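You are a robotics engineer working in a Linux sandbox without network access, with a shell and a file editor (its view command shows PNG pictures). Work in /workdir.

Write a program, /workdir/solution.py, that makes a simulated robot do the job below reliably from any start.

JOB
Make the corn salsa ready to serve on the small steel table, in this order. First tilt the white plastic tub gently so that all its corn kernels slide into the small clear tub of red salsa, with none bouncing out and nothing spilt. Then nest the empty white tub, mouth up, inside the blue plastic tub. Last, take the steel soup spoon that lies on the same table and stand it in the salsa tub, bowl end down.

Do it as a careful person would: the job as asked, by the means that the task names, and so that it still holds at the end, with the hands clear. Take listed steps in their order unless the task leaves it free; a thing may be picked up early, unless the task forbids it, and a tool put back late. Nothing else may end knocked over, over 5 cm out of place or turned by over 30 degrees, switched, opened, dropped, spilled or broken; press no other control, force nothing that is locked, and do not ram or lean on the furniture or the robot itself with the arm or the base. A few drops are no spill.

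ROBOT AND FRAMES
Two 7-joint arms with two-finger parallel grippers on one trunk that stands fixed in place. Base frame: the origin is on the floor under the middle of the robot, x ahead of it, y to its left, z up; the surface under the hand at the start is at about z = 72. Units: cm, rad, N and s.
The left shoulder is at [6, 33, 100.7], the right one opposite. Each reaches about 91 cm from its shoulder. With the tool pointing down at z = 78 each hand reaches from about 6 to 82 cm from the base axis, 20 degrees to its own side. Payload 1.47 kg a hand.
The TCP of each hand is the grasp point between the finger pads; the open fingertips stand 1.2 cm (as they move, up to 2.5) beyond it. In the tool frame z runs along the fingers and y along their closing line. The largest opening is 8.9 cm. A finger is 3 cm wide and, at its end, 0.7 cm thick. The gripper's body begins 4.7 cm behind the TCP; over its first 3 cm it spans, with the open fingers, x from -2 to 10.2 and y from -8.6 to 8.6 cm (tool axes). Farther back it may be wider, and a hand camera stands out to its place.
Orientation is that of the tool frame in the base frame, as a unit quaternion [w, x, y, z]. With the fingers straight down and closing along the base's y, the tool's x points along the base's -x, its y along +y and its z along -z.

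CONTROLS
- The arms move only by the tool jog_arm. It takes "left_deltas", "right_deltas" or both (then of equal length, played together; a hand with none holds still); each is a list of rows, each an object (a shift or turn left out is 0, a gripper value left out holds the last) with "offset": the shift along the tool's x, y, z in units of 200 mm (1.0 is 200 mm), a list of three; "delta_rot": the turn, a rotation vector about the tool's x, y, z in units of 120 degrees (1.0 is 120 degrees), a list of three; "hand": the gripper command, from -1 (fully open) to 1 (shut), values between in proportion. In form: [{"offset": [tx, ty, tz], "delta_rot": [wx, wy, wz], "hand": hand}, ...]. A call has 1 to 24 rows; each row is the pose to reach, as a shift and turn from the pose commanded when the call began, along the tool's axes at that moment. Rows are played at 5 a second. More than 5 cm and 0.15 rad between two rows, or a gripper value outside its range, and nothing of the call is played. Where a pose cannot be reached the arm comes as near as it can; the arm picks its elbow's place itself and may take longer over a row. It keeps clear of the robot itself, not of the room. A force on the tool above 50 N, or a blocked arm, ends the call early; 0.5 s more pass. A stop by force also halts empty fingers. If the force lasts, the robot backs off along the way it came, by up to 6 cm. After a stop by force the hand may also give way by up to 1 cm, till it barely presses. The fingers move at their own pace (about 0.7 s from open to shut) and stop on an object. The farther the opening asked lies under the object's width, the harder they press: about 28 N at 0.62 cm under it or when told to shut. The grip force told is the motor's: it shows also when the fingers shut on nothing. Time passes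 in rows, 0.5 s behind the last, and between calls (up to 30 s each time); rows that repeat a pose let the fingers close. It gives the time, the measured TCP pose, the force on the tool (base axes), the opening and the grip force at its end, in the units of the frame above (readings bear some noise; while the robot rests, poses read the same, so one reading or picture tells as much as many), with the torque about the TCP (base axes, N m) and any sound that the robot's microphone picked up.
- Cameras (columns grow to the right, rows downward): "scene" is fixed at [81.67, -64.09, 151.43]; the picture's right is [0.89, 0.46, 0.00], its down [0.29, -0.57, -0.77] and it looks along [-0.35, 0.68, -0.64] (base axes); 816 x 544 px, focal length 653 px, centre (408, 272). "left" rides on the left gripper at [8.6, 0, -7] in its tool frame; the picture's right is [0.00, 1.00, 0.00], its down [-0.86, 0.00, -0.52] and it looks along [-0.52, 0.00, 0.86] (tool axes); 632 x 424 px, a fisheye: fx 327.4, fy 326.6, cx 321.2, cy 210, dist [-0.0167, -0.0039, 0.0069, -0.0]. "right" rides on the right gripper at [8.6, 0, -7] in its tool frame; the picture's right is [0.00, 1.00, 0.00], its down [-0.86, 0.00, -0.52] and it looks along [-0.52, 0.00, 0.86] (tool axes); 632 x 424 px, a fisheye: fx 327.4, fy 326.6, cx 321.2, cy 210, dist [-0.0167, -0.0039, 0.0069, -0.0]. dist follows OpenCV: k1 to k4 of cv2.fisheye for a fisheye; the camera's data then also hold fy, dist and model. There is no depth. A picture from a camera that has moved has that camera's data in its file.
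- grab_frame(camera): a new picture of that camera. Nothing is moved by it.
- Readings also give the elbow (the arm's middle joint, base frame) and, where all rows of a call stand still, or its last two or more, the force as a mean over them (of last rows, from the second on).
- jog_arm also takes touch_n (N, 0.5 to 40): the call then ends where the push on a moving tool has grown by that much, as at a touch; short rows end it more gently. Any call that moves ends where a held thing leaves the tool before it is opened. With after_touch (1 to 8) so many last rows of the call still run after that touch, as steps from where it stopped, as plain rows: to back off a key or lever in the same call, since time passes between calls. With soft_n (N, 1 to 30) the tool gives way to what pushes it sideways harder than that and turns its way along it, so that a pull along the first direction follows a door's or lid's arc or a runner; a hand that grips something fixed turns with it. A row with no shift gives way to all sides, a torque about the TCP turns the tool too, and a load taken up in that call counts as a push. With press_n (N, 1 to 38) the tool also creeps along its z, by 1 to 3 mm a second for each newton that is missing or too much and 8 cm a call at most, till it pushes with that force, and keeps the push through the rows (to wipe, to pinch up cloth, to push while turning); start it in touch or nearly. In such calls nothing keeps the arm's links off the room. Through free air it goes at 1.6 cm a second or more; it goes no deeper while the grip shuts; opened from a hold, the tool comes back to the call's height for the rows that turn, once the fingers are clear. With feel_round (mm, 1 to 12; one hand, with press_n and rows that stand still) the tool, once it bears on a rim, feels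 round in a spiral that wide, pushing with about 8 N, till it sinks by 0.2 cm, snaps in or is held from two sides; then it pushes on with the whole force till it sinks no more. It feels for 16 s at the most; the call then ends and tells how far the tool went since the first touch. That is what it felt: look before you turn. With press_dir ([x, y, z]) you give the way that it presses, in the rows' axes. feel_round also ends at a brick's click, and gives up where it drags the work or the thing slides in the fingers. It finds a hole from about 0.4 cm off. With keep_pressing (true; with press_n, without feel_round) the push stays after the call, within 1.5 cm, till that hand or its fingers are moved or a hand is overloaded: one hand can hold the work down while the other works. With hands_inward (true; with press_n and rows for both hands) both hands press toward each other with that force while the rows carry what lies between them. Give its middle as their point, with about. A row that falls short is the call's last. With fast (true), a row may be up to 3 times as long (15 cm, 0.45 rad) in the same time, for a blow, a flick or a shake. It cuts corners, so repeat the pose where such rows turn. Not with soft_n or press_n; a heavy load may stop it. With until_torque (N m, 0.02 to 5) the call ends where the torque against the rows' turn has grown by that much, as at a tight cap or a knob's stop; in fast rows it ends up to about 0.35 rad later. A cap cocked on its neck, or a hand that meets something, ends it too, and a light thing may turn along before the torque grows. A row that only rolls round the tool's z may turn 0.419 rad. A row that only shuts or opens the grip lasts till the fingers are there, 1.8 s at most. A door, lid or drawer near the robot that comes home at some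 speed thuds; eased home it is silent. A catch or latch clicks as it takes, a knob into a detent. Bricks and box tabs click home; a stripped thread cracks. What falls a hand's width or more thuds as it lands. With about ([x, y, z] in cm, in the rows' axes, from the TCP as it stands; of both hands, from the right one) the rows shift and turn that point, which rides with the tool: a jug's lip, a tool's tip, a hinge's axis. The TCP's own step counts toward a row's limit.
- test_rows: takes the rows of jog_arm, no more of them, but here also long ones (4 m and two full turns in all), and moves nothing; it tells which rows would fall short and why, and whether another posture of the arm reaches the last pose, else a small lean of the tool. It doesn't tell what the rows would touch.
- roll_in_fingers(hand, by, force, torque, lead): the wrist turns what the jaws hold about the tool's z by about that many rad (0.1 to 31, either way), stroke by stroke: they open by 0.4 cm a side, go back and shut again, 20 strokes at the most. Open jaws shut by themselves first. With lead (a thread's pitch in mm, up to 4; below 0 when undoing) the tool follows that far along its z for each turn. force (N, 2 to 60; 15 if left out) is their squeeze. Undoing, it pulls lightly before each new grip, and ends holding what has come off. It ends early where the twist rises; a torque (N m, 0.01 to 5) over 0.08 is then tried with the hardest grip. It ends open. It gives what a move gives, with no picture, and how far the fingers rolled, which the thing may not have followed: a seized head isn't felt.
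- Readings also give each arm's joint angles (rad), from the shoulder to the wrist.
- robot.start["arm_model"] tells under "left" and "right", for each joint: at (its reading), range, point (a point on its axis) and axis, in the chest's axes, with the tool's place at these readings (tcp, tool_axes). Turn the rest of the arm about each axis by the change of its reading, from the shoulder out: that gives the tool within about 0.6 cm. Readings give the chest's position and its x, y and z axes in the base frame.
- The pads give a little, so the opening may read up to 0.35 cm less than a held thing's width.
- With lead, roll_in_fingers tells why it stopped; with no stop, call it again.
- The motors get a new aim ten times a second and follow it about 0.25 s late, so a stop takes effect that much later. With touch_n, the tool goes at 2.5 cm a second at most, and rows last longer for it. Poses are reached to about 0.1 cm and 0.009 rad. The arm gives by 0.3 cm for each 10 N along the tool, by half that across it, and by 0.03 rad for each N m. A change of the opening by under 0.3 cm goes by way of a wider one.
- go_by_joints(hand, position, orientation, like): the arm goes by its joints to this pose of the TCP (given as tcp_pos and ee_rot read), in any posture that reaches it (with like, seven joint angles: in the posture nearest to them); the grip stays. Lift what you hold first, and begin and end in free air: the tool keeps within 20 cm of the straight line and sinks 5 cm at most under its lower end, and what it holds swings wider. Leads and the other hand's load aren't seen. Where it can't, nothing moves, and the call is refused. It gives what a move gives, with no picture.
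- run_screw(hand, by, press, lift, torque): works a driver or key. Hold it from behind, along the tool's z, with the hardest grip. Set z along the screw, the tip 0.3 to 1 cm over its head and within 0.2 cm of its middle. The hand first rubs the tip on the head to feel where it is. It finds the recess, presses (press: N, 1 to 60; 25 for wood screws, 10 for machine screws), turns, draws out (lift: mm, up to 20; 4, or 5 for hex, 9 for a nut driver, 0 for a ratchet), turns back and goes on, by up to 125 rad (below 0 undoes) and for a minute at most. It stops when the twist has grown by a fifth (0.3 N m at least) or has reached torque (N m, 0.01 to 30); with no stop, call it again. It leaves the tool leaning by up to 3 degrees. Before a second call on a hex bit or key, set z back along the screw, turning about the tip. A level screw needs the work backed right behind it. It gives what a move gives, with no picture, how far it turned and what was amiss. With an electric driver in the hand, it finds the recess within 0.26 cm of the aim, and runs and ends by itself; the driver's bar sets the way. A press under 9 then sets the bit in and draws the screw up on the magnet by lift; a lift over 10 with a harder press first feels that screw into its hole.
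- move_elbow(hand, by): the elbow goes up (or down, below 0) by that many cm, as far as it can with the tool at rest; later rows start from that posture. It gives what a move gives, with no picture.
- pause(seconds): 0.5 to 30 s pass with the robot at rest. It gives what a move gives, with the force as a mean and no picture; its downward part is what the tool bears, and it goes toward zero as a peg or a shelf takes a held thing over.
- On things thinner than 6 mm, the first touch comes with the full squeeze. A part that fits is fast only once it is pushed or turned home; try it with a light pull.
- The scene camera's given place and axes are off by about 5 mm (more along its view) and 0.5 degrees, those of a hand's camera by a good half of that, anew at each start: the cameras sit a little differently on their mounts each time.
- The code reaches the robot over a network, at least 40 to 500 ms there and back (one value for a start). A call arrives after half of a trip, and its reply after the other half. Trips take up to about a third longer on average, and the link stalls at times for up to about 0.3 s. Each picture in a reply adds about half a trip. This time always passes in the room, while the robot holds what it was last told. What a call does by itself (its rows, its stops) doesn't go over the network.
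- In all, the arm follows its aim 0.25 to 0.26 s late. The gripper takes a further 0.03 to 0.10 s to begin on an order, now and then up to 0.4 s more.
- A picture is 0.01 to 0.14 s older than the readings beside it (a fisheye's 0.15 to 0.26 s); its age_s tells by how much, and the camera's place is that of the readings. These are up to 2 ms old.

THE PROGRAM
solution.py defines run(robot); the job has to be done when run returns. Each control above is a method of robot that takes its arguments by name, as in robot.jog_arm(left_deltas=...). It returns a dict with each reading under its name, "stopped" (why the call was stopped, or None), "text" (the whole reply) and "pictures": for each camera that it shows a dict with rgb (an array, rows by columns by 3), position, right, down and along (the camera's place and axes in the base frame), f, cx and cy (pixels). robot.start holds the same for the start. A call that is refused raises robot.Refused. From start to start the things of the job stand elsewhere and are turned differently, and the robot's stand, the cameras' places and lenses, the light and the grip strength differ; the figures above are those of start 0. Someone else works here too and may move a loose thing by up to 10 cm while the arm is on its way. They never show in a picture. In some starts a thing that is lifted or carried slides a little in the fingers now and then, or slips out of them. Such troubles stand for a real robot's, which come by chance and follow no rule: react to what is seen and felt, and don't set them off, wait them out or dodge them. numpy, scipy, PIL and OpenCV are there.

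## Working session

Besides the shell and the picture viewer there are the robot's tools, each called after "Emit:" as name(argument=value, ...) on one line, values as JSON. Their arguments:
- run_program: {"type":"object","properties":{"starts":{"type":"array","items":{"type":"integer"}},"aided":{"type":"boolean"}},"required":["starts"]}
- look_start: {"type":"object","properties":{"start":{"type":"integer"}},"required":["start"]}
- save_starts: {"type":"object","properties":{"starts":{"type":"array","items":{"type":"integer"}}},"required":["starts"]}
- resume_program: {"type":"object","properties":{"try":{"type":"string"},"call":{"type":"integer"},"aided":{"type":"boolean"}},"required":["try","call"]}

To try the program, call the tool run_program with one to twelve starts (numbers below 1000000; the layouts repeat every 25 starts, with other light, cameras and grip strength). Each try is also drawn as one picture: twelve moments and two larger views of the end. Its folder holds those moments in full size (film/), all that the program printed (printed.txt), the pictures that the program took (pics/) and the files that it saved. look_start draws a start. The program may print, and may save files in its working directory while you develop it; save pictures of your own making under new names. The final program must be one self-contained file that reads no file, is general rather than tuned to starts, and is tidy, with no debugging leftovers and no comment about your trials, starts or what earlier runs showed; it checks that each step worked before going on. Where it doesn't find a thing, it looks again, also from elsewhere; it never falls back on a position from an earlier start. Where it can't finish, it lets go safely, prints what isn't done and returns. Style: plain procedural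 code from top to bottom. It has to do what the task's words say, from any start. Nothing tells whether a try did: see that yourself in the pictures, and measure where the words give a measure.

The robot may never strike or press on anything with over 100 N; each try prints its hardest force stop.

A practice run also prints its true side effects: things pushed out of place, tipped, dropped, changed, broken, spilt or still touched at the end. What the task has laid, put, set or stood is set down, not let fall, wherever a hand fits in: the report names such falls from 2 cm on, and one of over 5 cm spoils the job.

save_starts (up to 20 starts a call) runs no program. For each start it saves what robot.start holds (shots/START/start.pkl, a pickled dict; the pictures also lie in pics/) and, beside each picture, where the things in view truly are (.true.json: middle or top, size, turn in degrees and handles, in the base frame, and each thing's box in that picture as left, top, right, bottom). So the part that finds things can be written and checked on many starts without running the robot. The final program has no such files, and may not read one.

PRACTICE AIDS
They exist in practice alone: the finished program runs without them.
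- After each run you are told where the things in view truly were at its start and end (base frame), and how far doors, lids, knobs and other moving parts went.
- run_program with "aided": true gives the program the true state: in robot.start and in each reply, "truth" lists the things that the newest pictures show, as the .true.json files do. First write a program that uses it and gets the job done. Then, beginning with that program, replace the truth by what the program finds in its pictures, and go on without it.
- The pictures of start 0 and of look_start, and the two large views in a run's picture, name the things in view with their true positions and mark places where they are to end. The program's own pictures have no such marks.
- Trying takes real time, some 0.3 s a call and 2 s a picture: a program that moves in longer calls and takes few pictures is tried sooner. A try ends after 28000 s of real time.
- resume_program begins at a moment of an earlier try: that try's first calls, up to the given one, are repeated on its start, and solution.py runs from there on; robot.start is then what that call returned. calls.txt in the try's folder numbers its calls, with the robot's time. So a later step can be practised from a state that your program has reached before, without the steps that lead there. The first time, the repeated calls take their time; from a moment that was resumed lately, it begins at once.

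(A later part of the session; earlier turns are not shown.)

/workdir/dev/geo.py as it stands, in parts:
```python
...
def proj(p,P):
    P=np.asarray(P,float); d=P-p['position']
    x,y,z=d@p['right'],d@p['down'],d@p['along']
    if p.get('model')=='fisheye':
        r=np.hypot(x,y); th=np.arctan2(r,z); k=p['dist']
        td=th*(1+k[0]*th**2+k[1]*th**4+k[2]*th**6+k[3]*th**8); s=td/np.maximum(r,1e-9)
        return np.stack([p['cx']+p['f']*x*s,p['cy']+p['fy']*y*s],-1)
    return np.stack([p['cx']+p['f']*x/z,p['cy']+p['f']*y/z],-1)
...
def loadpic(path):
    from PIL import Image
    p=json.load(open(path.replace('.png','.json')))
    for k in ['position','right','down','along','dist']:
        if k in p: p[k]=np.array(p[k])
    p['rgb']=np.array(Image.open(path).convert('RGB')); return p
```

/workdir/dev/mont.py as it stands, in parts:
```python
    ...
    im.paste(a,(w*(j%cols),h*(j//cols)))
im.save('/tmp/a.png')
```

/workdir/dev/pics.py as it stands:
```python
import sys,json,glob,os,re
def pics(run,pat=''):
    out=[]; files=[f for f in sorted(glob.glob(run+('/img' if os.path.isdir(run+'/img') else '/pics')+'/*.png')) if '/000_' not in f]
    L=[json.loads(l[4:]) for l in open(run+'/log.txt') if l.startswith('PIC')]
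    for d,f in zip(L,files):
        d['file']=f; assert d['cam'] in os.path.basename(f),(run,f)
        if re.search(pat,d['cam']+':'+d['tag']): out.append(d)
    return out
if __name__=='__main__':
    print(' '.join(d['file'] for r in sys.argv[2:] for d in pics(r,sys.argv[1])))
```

```bash
cd /workdir && python3 - <<'EOF'
import sys,glob; sys.path.insert(0,'dev')
from pics import *; from geo import *
from PIL import Image
xs=[-8.85,-7,-5,-3,0,2,3.2,4.3,6.5,8.85]; zs=[.3,.2,.45,.85,1.4,1.7,1.55,1.2,1.15,1.1]
out=[]
for r in ['data/015_start26','data/016_start29','data/016_start33','data/016_start38']:
  for d in pics(r,'spoon8')[:1]:
    p=loadpic(d['file']); c,t,y=d['truth']['spoon']; psi=np.radians(y); s=np.array([np.cos(psi),np.sin(psi),0]); n=np.array([-s[1],s[0],0])
    a,b=np.meshgrid(np.arange(-10,10,1/70),np.arange(2.8,-2.8,-1/70))
    P=np.r_[c[:2],72]+a[...,None]*s+b[...,None]*n+np.interp(a,xs,zs)[...,None]*np.array([0,0,1.])
    uv=proj(p,P).astype(np.float32); im=cv2.remap(p['rgb'],uv[...,0],uv[...,1],cv2.INTER_CUBIC)
    for k in range(-10,10): cv2.putText(im,str(k),((k+10)*70,28),0,.4,(0,255,0))
    for k in range(-10,10):
        for j in range(-2,3): cv2.circle(im,((k+10)*70,int((2.8-j)*70)),1,(0,255,0),-1)
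    out.append(im)
Image.fromarray(np.vstack(out)).save('/tmp/a.png')
ims=[]
for pat in ('left:(survey|white12)','left:(salsa_look|blue_look|held$)','right:(survey|spoon14)','right:(spoonheld|spoonfar|salsa_look2)'):
    A=np.array([loadpic(d['file'])['rgb'].mean(2)<70 for r in sorted(glob.glob('data/*')) for d in pics(r,pat)]).mean(0)
    im=np.dstack([(255*(1-A)**3).astype(np.uint8)]*3)
    for u in range(0,632,50): cv2.line(im,(u,0),(u,424),(0,200,0)); cv2.putText(im,str(u),(u,12),0,.4,(255,0,0))
    for v in range(0,424,50): cv2.line(im,(0,v),(632,v),(0,200,0)); cv2.putText(im,str(v),(0,v),0,.4,(255,0,0))
    ims.append(im)
Image.fromarray(np.vstack([np.hstack(ims[:2]),np.hstack(ims[2:])])).save('/tmp/b.png')
EOF
```

```text
(no output)
```

View /tmp/a.png

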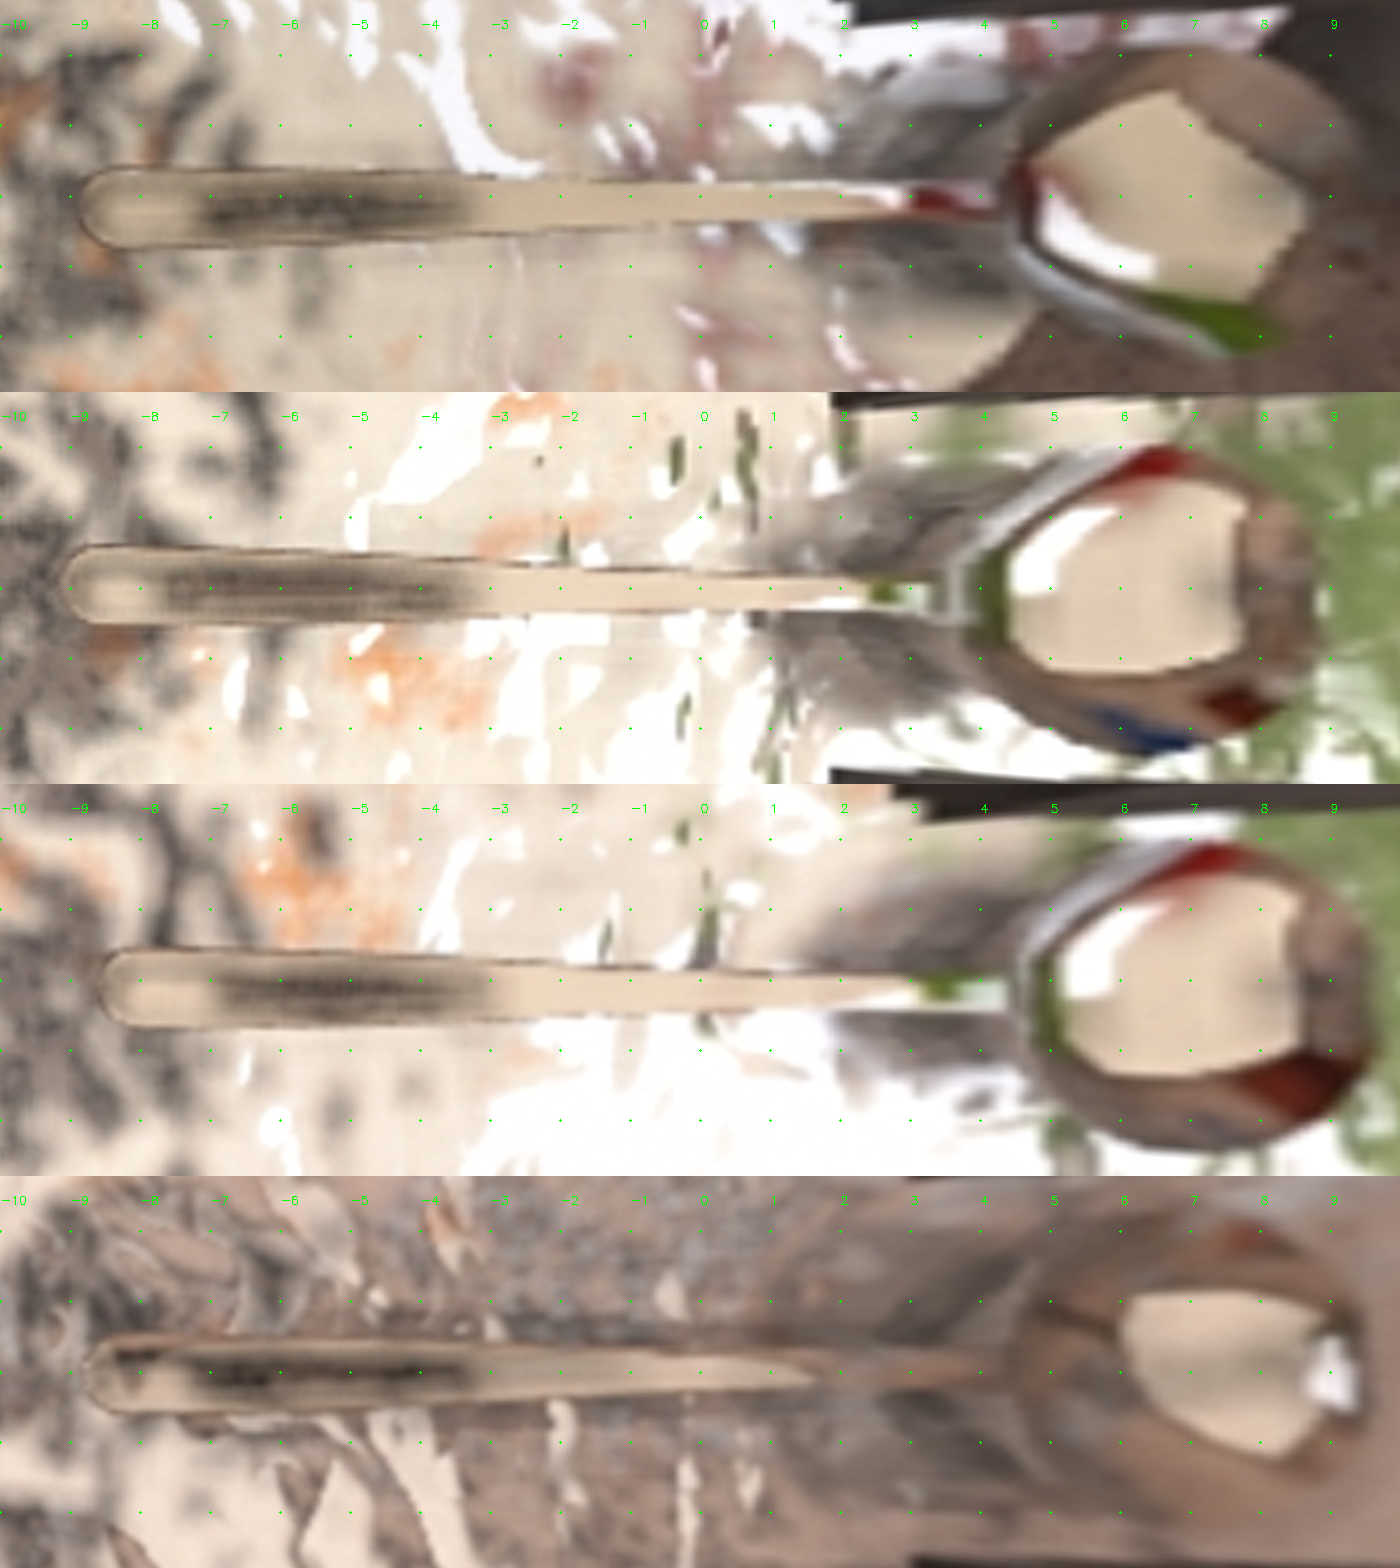

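View /tmp/b.png

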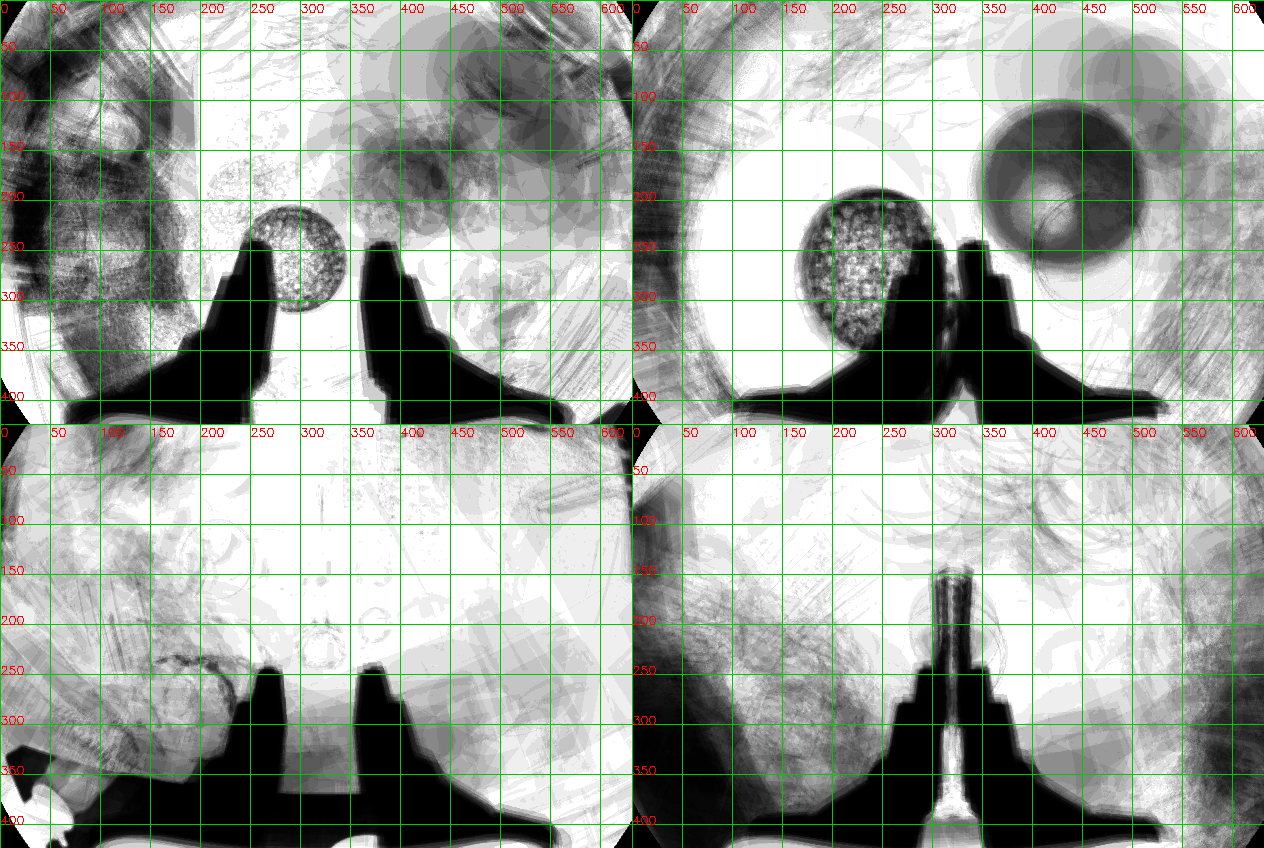

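```bash
cd /workdir; ls; ls dev data; cat dev/p_head.py
```

```text
data
dev
pics
runs
shots
solution.py
start0
data:
015_start26
015_start28
015_start30
015_start32
016_start25
016_start27
016_start29
016_start31
016_start33
016_start34
016_start35
016_start36
016_start37
016_start38
016_start39

dev:
base.py
e1.py
e2.py
e3.py
e4.py
e5.py
e6.py
e7.py
e8.py
geo.py
keep.sh
log.txt
mont.py
p_head.py
pics.py
pourcheck.py
pourcheck2.py
reach.py
showlog.py
"""Pour the corn into the salsa, nest the white tub in the blue one, stand the spoon in the salsa."""
import cv2
import numpy as np
from scipy.spatial.transform import Rotation

# Sizes of the things (cm). A tub's frame lies in the middle of its mouth, with z out of it.
TABLE = 72.0
TUB_RIM, TUB_FOOT, TUB_HEIGHT, TUB_TAPER = 6.5, 5.0, 9.0, 9.5
NESTED_RISE = 3.1
SALSA_RIM, SALSA_FOOT, SALSA_HEIGHT = 4.9, 3.85, 10.2
# The spoon's frame lies on the table under its middle, with x toward the bowl.
SPOON_TIP = np.array([8.85, 0.0, 1.1])
SPOON_HOLD = 3.3

SHOULDER = {"left": np.array([6.0, 33.0, 100.7]), "right": np.array([6.0, -33.0, 100.7])}
WRIST_UPRIGHT = [[0.2, -0.3, -0.1, 2.3, 0.0, 1.0, 0.0]]
WRIST_FLIPPED = [[0.2, -0.3, 0.0, 2.5, 2.7, -0.8, 0.0], [0.2, -0.3, 0.0, 2.5, -2.7, -0.8, 0.0]]
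SHUT = 1.0

X, Y, Z = np.eye(3)
inv = np.linalg.inv
readings = {}


class Unfinished(Exception):
    """A step could not be done."""


# ---------------------------------------------------------------- geometry

def turn(axis, degrees):
    return Rotation.from_rotvec(np.asarray(axis) * np.radians(degrees)).as_matrix()


def heading(degrees):
    return turn(Z, degrees) @ X


def frame(position, axes=np.eye(3)):
    T = np.eye(4)
    T[:3, :3], T[:3, 3] = axes, position
    return T


def raised(T, height):
    return frame(height * Z) @ T


def placed(T, points):
    return np.asarray(points) @ T[:3, :3].T + T[:3, 3]


def apart(A, B):
    """Distance (cm) and angle (rad) between two frames."""
    return np.linalg.norm(A[:3, 3] - B[:3, 3]), Rotation.from_matrix(A[:3, :3].T @ B[:3, :3]).magnitude()


def blend(A, B, share):
    twist = Rotation.from_matrix(A[:3, :3].T @ B[:3, :3]).as_rotvec()
    return frame(A[:3, 3] + share * (B[:3, 3] - A[:3, 3]), A[:3, :3] @ Rotation.from_rotvec(share * twist).as_matrix())


def between(A, B, step=3.5, angle=0.12):
    distance, twist = apart(A, B)
    count = int(np.ceil(max(distance / step, twist / angle, 1)))
    return [blend(A, B, (i + 1) / count) for i in range(count)]


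def wrapped(degrees):
    return (degrees + 180) % 360 - 180


def bearing(hand, point):
    """Direction (degrees) in which a shoulder sees a point."""
    return np.degrees(np.arctan2(point[1] - SHOULDER[hand][1], point[0] - SHOULDER[hand][0]))


def tool_pose(position, yaw, lean):
    """Fingers down, camera on the side of yaw, then the fingers raised by lean toward that side."""
    return frame(position, turn(Z, yaw) @ turn(Y, -lean) @ np.diag([1.0, -1.0, -1.0]))


def spare_reach(hand, T):
    """How much farther (cm) the arm could stretch at this pose."""
    arm = SHOULDER[hand] - placed(T, [0, 0, -24.7])
    along = arm @ T[:3, 2]
    return 64.87 - np.hypot(np.sqrt(max(arm @ arm - along ** 2, 0)) - 7.6, along)


# ---------------------------------------------------------------- moving

def tcp(hand):
    w, x, y, z = readings[hand + "_ee_rot"]
    return frame(readings[hand + "_tcp_pos"], Rotation.from_quat([x, y, z, w]).as_matrix())


def opening(hand):
    return readings[hand + "_grip_width"]


def follow(robot, hand, path, **options):
    """Play poses as rows. True if the hand got to the last one unhindered."""
    if "touch_n" not in options:
        path = path + path[-1:] * 2
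    for first in range(0, len(path), 24):
        steps = [inv(tcp(hand)) @ T for T in path[first:first + 24]]
        if np.linalg.norm(steps[0][:3, 3]) > 4.9 or apart(steps[0], np.eye(4))[1] > 0.149:
            return False
        rows = [{"offset": (D[:3, 3] / 20).tolist(),
                 "delta_rot": (Rotation.from_matrix(D[:3, :3]).as_rotvec() / np.radians(120)).tolist()}
                for D in steps]
        readings.update(robot.jog_arm(**{hand + "_deltas": rows}, **options))
        if readings["stopped"]:
            return False
    distance, twist = apart(tcp(hand), path[-1])
    return distance < 0.8 and twist < 0.06


def move(robot, hand, *goals, step=3.5, angle=0.11, **options):
    path = [tcp(hand)]
    for goal in goals:
        path += between(path[-1], goal, step, angle)
    return follow(robot, hand, path[1:], **options)


def set_fingers(robot, hand, width):
    """Open the fingers to a width (cm); 0 shuts them with full force."""
    readings.update(robot.jog_arm(**{hand + "_deltas": [{"hand": SHUT - 2 * width / 8.9}] * 4}))


def swing(robot, hand, goal):
    """Move to a pose, turning about the vertical the way that the last joint has room for."""
    def yaw_to_arm(T):
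        return np.degrees(np.arctan2(T[0, 1], -T[1, 1])) - bearing(hand, T[:3, 3])

    start = tcp(hand)
    joint = np.degrees(readings[hand + "_joint angles"][6]) * (1 if hand == "left" else -1)
    sweep = (wrapped(yaw_to_arm(goal)) - joint - wrapped(yaw_to_arm(start) - joint)
             + bearing(hand, goal[:3, 3]) - bearing(hand, start[:3, 3]))
    unturned = frame(goal[:3, 3], turn(Z, -sweep) @ goal[:3, :3])
    stages = []
    for share in np.linspace(0, 1, 2 + int(abs(sweep) / 60))[1:]:
        T = blend(start, unturned, share)
        stages.append(frame(T[:3, 3], turn(Z, share * sweep) @ T[:3, :3]))
    return move(robot, hand, *stages)


def change_posture(robot, hand, goal, postures):
    x, y, z, w = Rotation.from_matrix(goal[:3, :3]).as_quat()
    for like in postures:
        try:
            readings.update(robot.go_by_joints(hand=hand, position=goal[:3, 3].tolist(),
                                               orientation=[w, x, y, z], like=like))
        except robot.Refused:
            continue
        return not readings["stopped"]
    return False


def look(robot, camera):
    return robot.grab_frame(camera=camera)["pictures"][camera]
```

```bash
cd /workdir; cat dev/e8.py; cat dev/pics.py; cat dev/geo.py; cat dev/mont.py; cat dev/keep.sh
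```

```text
import json
LOG=open('log.txt','w')
def log(*a): print(*a,file=LOG,flush=True)
TR={}; NCALL=[0]
def wrap_robot(robot):
    for name in ('jog_arm','grab_frame','pause','go_by_joints','test_rows','move_elbow'):
        def w(f,name):
            def g(**k):
                try: r=f(**k)
                except robot.Refused as e: NCALL[0]+=1; log('REFUSED',name,str(e)[:300]); raise
                NCALL[0]+=1
                if name in('jog_arm','go_by_joints'):
                    h=k.get('hand') or ('left' if 'left_deltas' in k else 'right')
                    log(NCALL[0],name[:3],h,r['clock'],r[h+'_tcp_pos'],'w',r[h+'_grip_width'],'q',np.round(r[h+'_joint angles'],1).tolist(),'elb',np.round(r[h+'_elbow']).astype(int).tolist(),'F',r[h+'_force'],(r['stopped'] or '')[:80],*[l[:100] for l in r['text'].split('\n') if 'sound' in l.lower() or 'heard' in l.lower()])
                if name=='grab_frame' and 'truth' in r: TR['t']=r['truth']
                return r
            return g
        setattr(robot,name,w(getattr(robot,name),name))
KN={}
def snap(robot,cam,tag,**extra):
    p=look(robot,cam)
    for t in TR['t']:
        if t['name']=='salsa tub': KN['salsa']=t
        if t['name']=='soup spoon': KN['spoon']=t
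    tubs=[t for t in TR['t'] if t['name']=='plastic tub']
    if 'white' not in KN and len(tubs)==2: KN['white']=max(tubs,key=lambda t:t['centre'][1]); KN['blue']=min(tubs,key=lambda t:t['centre'][1])
    elif 'white' in KN:
        for t in tubs:
            isw = t['centre'][2]>77.2 or (not KN.get('lifted') and np.linalg.norm(np.subtract(t['centre'],KN['white']['centre']))<np.linalg.norm(np.subtract(t['centre'],KN['blue']['centre'])))
            KN['white' if isw else 'blue']=t
    log('PIC',json.dumps(dict(n=NCALL[0],cam=cam,tag=tag,tcp=tcp(cam).round(4).tolist() if cam!='scene' else None,truth={k:[v['centre'],v['tilt'],v['yaw']] for k,v in KN.items() if k!='lifted'},**{k:np.round(v,4).tolist() for k,v in extra.items()})))
    return p
def pos(k,z): return np.r_[KN[k]['centre'][:2],z]
def rim_grip(lean):
    r=np.radians(lean)
    return frame([0,-6.1,0],turn(X,TUB_TAPER))@tool_pose([-.008*lean,0,2.45*np.cos(r)+1.5*np.sin(r)-4.0],0,lean)
def upright(P,a): return frame(P,turn(Z,bearing('left',P)-np.degrees(np.arctan2(10,24.7*np.sin(np.radians(a))))))
def pouring(S,way,side,tilt,H):
    d=heading(way); R=turn(np.cross(Z,d),tilt); lip=R@(TUB_RIM*d); foot=R@(TUB_FOOT*d-TUB_HEIGHT*Z)
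    T=frame(S-1.6*d+(1.0+max(0,lip[2]-foot[2]))*Z-lip,R@turn(Z,way-90+side))
    return raised(T,max(0,86.3-placed(T@H,[0,0,-29])[2]))
def run(robot):
    wrap_robot(robot); readings.update(robot.start)
    move(robot,'right',frame([38,-30,112],tcp('right')[:3,:3])); swing(robot,'right',tool_pose([46,-26,104],0,22)); set_fingers(robot,'right',2.9)
    move(robot,'left',frame([42,30,112],tcp('left')[:3,:3])); swing(robot,'left',tool_pose([62,16,107],-10,42)); set_fingers(robot,'left',3.6)
    snap(robot,'left','survey'); snap(robot,'scene','survey'); snap(robot,'right','survey')
    move(robot,'right',tool_pose([34,-58,106],-40,22))
    a=35
    for k in range(4):
        H=rim_grip(a); G=lambda: upright(pos('white',81),a)@H
        move(robot,'left',raised(G(),12)); snap(robot,'left','white12')
        move(robot,'left',raised(G(),5.4)); W=pos('white',81); snap(robot,'left','white5')
        if np.linalg.norm(W-pos('white',81))>.3: continue
        T=upright(W,a); ok=move(robot,'left',T@H,step=.6,touch_n=5); snap(robot,'left','white0')
        if ok and np.linalg.norm(W-pos('white',81))<.5:
            set_fingers(robot,'left',0); H=inv(T)@tcp('left'); snap(robot,'left','held0',H=H)
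            if move(robot,'left',raised(T@H,13),step=1,angle=.05) and opening('left')>.4: break
        set_fingers(robot,'left',3.6); move(robot,'left',raised(tcp('left'),8)); snap(robot,'left','white12')
    KN['lifted']=1
    snap(robot,'left','held',H=H)
    def carry(T,step=2,angle=.06): return follow(robot,'left',[P@H for P in between(tcp('left')@inv(H),T,step,angle)])
    for k in range(3):
        S=pos('salsa',82.2); f=bearing('left',S)
        carry(upright(S+14*heading(f+70)+11.8*Z,a)); snap(robot,'left','salsa_look',H=H)
        if np.linalg.norm(S-pos('salsa',82.2))>1: continue
        for side in (25,15,0):
            if min(spare_reach('left',pouring(S,f+102,side,t,H)@H) for t in range(65,131,5))>2: break
        log('side',side)
        at=lambda t: pouring(S,f+102,side,t,H)
        carry(raised(at(40),1.5)); follow(robot,'left',[at(t)@H for t in np.arange(42,67,2)]); snap(robot,'left','pour66',H=H)
        if np.linalg.norm(S-pos('salsa',82.2))<.5: break
    for t0 in range(66,126,10):
        follow(robot,'left',[at(t)@H for t in np.arange(t0+.5,t0+10.1,.5)]); snap(robot,'left','pour%d'%(t0+10),H=H)
    snap(robot,'scene','pourend')
    follow(robot,'left',[at(t)@H for t in np.arange(122,38,-4)]+[raised(at(40),1.5)@H])
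    for k in range(3):
        B=pos('blue',81)
        carry(upright(B+13*heading(bearing('left',B)+90)+13*Z,a)); snap(robot,'left','blue_look',H=H)
        if np.linalg.norm(B-pos('blue',81))>1: continue
        carry(upright(B+11*Z,a)); snap(robot,'left','blue_over',H=H)
        if np.linalg.norm(B-pos('blue',81))<.5: break
    move(robot,'left',upright(B+5*Z,a)@H,step=.5,touch_n=3)
    move(robot,'left',upright(B+2*Z,a)@H,step=.2,touch_n=3); log('nest rise',(tcp('left')@inv(H))[2,3]-81)
    set_fingers(robot,'left',2.4)
    move(robot,'left',raised(tcp('left'),11),step=1.5); snap(robot,'left','nested')
    move(robot,'left',tool_pose([55,32,104],-60,55))
    move(robot,'right',tool_pose([46,-26,104],0,22)); snap(robot,'right','survey2'); snap(robot,'scene','survey2')
    grip=tool_pose([-SPOON_HOLD-.4,0,2.7],180,-10)
    def spoon(): return frame(pos('spoon',72),turn(Z,KN['spoon']['yaw']))
    G=spoon()@grip
    away=np.cos(np.radians(KN['spoon']['yaw']-bearing('right',G[:3,3])))>0
    PLAIN=tool_pose([48,-30,108],4,45); FLIPPED=tool_pose([48,-30,108],184,-45)
    if away: move(robot,'right',PLAIN); change_posture(robot,'right',FLIPPED,WRIST_FLIPPED)
    move(robot,'right',raised(G,22))
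    for k in range(5):
        move(robot,'right',raised(spoon()@grip,14)); snap(robot,'right','spoon14')
        move(robot,'right',raised(spoon()@grip,8)); snap(robot,'right','spoon8')
        P=spoon(); G=P@grip
        move(robot,'right',raised(G,2.5)); snap(robot,'right','spoon2')
        if apart(P,spoon())[0]>.4: continue
        move(robot,'right',raised(G,-1),step=.25,touch_n=3); log('touch',tcp('right')[2,3]-G[2,3])
        set_fingers(robot,'right',0); Hs=inv(P)@tcp('right'); snap(robot,'right','spoon0',H=Hs)
        if opening('right')>.5 and move(robot,'right',raised(G,9),step=1) and opening('right')>.5: break
        set_fingers(robot,'right',2.9); snap(robot,'right','spoonlost')
    snap(robot,'right','spoonheld',H=Hs)
    move(robot,'right',raised(G,22),step=2.5)
    S=pos('salsa',82.2); way=bearing('right',S)+35; u=heading(way)
    def stood(p,pitch): return frame(p,turn(Z,way+180)@turn(Y,pitch))@frame(-SPOON_TIP)@Hs
    move(robot,'right',stood(S-15*u+8*Z,48)); snap(robot,'right','spoonfar',H=Hs)
    move(robot,'right',stood(S-11*u+3*Z,52)); snap(robot,'right','salsa_look2',H=Hs)
    S=pos('salsa',82.2)
    move(robot,'right',stood(S-1.0*u+2*Z,72),step=2); snap(robot,'right','spoonover',H=Hs)
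    move(robot,'right',stood(S-1.0*u-7*Z,72),step=.5,touch_n=2)
    move(robot,'right',stood(S-1.0*u-10.5*Z,72),step=.2,touch_n=2); log('tip',placed(tcp('right')@inv(Hs),SPOON_TIP)); snap(robot,'right','spoonin',H=Hs)
    set_fingers(robot,'right',3.2)
    move(robot,'right',tcp('right')@frame([0,0,-7]),step=1.5); snap(robot,'right','stood')
    move(robot,'right',tool_pose(S-10*u+18*Z,way,45)); snap(robot,'right','end'); snap(robot,'left','end'); snap(robot,'scene','end')
import sys,json,glob,os,re
def pics(run,pat=''):
    out=[]; files=[f for f in sorted(glob.glob(run+('/img' if os.path.isdir(run+'/img') else '/pics')+'/*.png')) if '/000_' not in f]
    L=[json.loads(l[4:]) for l in open(run+'/log.txt') if l.startswith('PIC')]
    for d,f in zip(L,files):
        d['file']=f; assert d['cam'] in os.path.basename(f),(run,f)
        if re.search(pat,d['cam']+':'+d['tag']): out.append(d)
    return out
if __name__=='__main__':
    print(' '.join(d['file'] for r in sys.argv[2:] for d in pics(r,sys.argv[1])))
import numpy as np, pickle, json, cv2
def load(i): return pickle.load(open(f'/workdir/shots/{i}/start.pkl','rb'))
def truth(i):
    th={}
    for c in ['scene','left','right']:
        for t in json.load(open(f'/workdir/shots/{i}/pics/000_{c}.true.json'))['things']:
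            th[(t['name'],tuple(t['centre']))]=t
    return list(th.values())
def proj(p,P):
    P=np.asarray(P,float); d=P-p['position']
    x,y,z=d@p['right'],d@p['down'],d@p['along']
    if p.get('model')=='fisheye':
        r=np.hypot(x,y); th=np.arctan2(r,z); k=p['dist']
        td=th*(1+k[0]*th**2+k[1]*th**4+k[2]*th**6+k[3]*th**8); s=td/np.maximum(r,1e-9)
        return np.stack([p['cx']+p['f']*x*s,p['cy']+p['fy']*y*s],-1)
    return np.stack([p['cx']+p['f']*x/z,p['cy']+p['f']*y/z],-1)
def ray(p,uv):
    uv=np.asarray(uv,float)
    a=(uv[...,0]-p['cx'])/p['f']; b=(uv[...,1]-p['cy'])/p.get('fy',p['f'])
    if p.get('model')=='fisheye':
        td=np.hypot(a,b); th=td.copy(); k=p['dist']
        for _ in range(8): th=td/(1+k[0]*th**2+k[1]*th**4+k[2]*th**6+k[3]*th**8)
        s=np.sin(th)/np.maximum(td,1e-9); a,b,c=a*s,b*s,np.cos(th)
    else: c=np.ones_like(a)
    d=a[...,None]*p['right']+b[...,None]*p['down']+c[...,None]*p['along']
    return d/np.linalg.norm(d,axis=-1,keepdims=True)
def onz(p,uv,z):
    d=ray(p,uv); return p['position']+d*((z-p['position'][2])/d[...,2])[...,None]
def loadpic(path):
    from PIL import Image
    p=json.load(open(path.replace('.png','.json')))
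    for k in ['position','right','down','along','dist']:
        if k in p: p[k]=np.array(p[k])
    p['rgb']=np.array(Image.open(path).convert('RGB')); return p
import sys
from PIL import Image, ImageDraw
# mont.py cols width files...
cols=int(sys.argv[1]); w=int(sys.argv[2]); fs=sys.argv[3:]
h=int(w*2/3)
im=Image.new('RGB',(w*cols,h*((len(fs)+cols-1)//cols)))
for j,f in enumerate(fs):
    a=Image.open(f).convert('RGB'); a.thumbnail((w,h)) if a.width>=w else None
    if a.width<w: s=min(w/a.width,h/a.height); a=a.resize((int(a.width*s),int(a.height*s)),Image.LANCZOS)
    ImageDraw.Draw(a).text((3,3),'/'.join(f.split('/')[-3::2]),fill=(255,255,0))
    im.paste(a,(w*(j%cols),h*(j//cols)))
im.save('/tmp/a.png')
#!/bin/bash
# copy run pictures + logs to /workdir/data
mkdir -p /workdir/data
for r in /workdir/runs/*; do n=$(basename $r); if [ -d $r/pics ] && [ -f $r/log.txt ] && [ ! -d /workdir/data/$n ] && [ $(ls $r/pics | wc -l) -gt 6 ]; then mkdir -p /workdir/data/$n/img; cp $r/pics/* /workdir/data/$n/img/; cp $r/log.txt /workdir/data/$n/; fi; done
```

```bash
cd /workdir; python3 dev/mont.py 3 632 $(python3 dev/pics.py 'left:(survey|white12|white5|white0|held|salsa_look|pour66|blue_look|blue_over|nested)$' data/016_start27 | cut -d' ' -f1-9); cp /tmp/a.png /tmp/a1.png; python3 dev/mont.py 3 632 $(python3 dev/pics.py '(left:(pour96|pour116|pour126|nested)|right:(survey2|spoon14|spoon8|spoon2|spoonheld))$' data/016_start27 | cut -d' ' -f1-9); cp /tmp/a.png /tmp/a2.png; grep -c PIC data/*/log.txt
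```

```text
data/015_start26/log.txt:35
data/015_start28/log.txt:35
data/015_start30/log.txt:35
data/015_start32/log.txt:35
data/016_start25/log.txt:38
data/016_start27/log.txt:35
data/016_start29/log.txt:35
data/016_start31/log.txt:38
data/016_start33/log.txt:35
data/016_start34/log.txt:38
data/016_start35/log.txt:35
data/016_start36/log.txt:35
data/016_start37/log.txt:35
data/016_start38/log.txt:35
data/016_start39/log.txt:35
```

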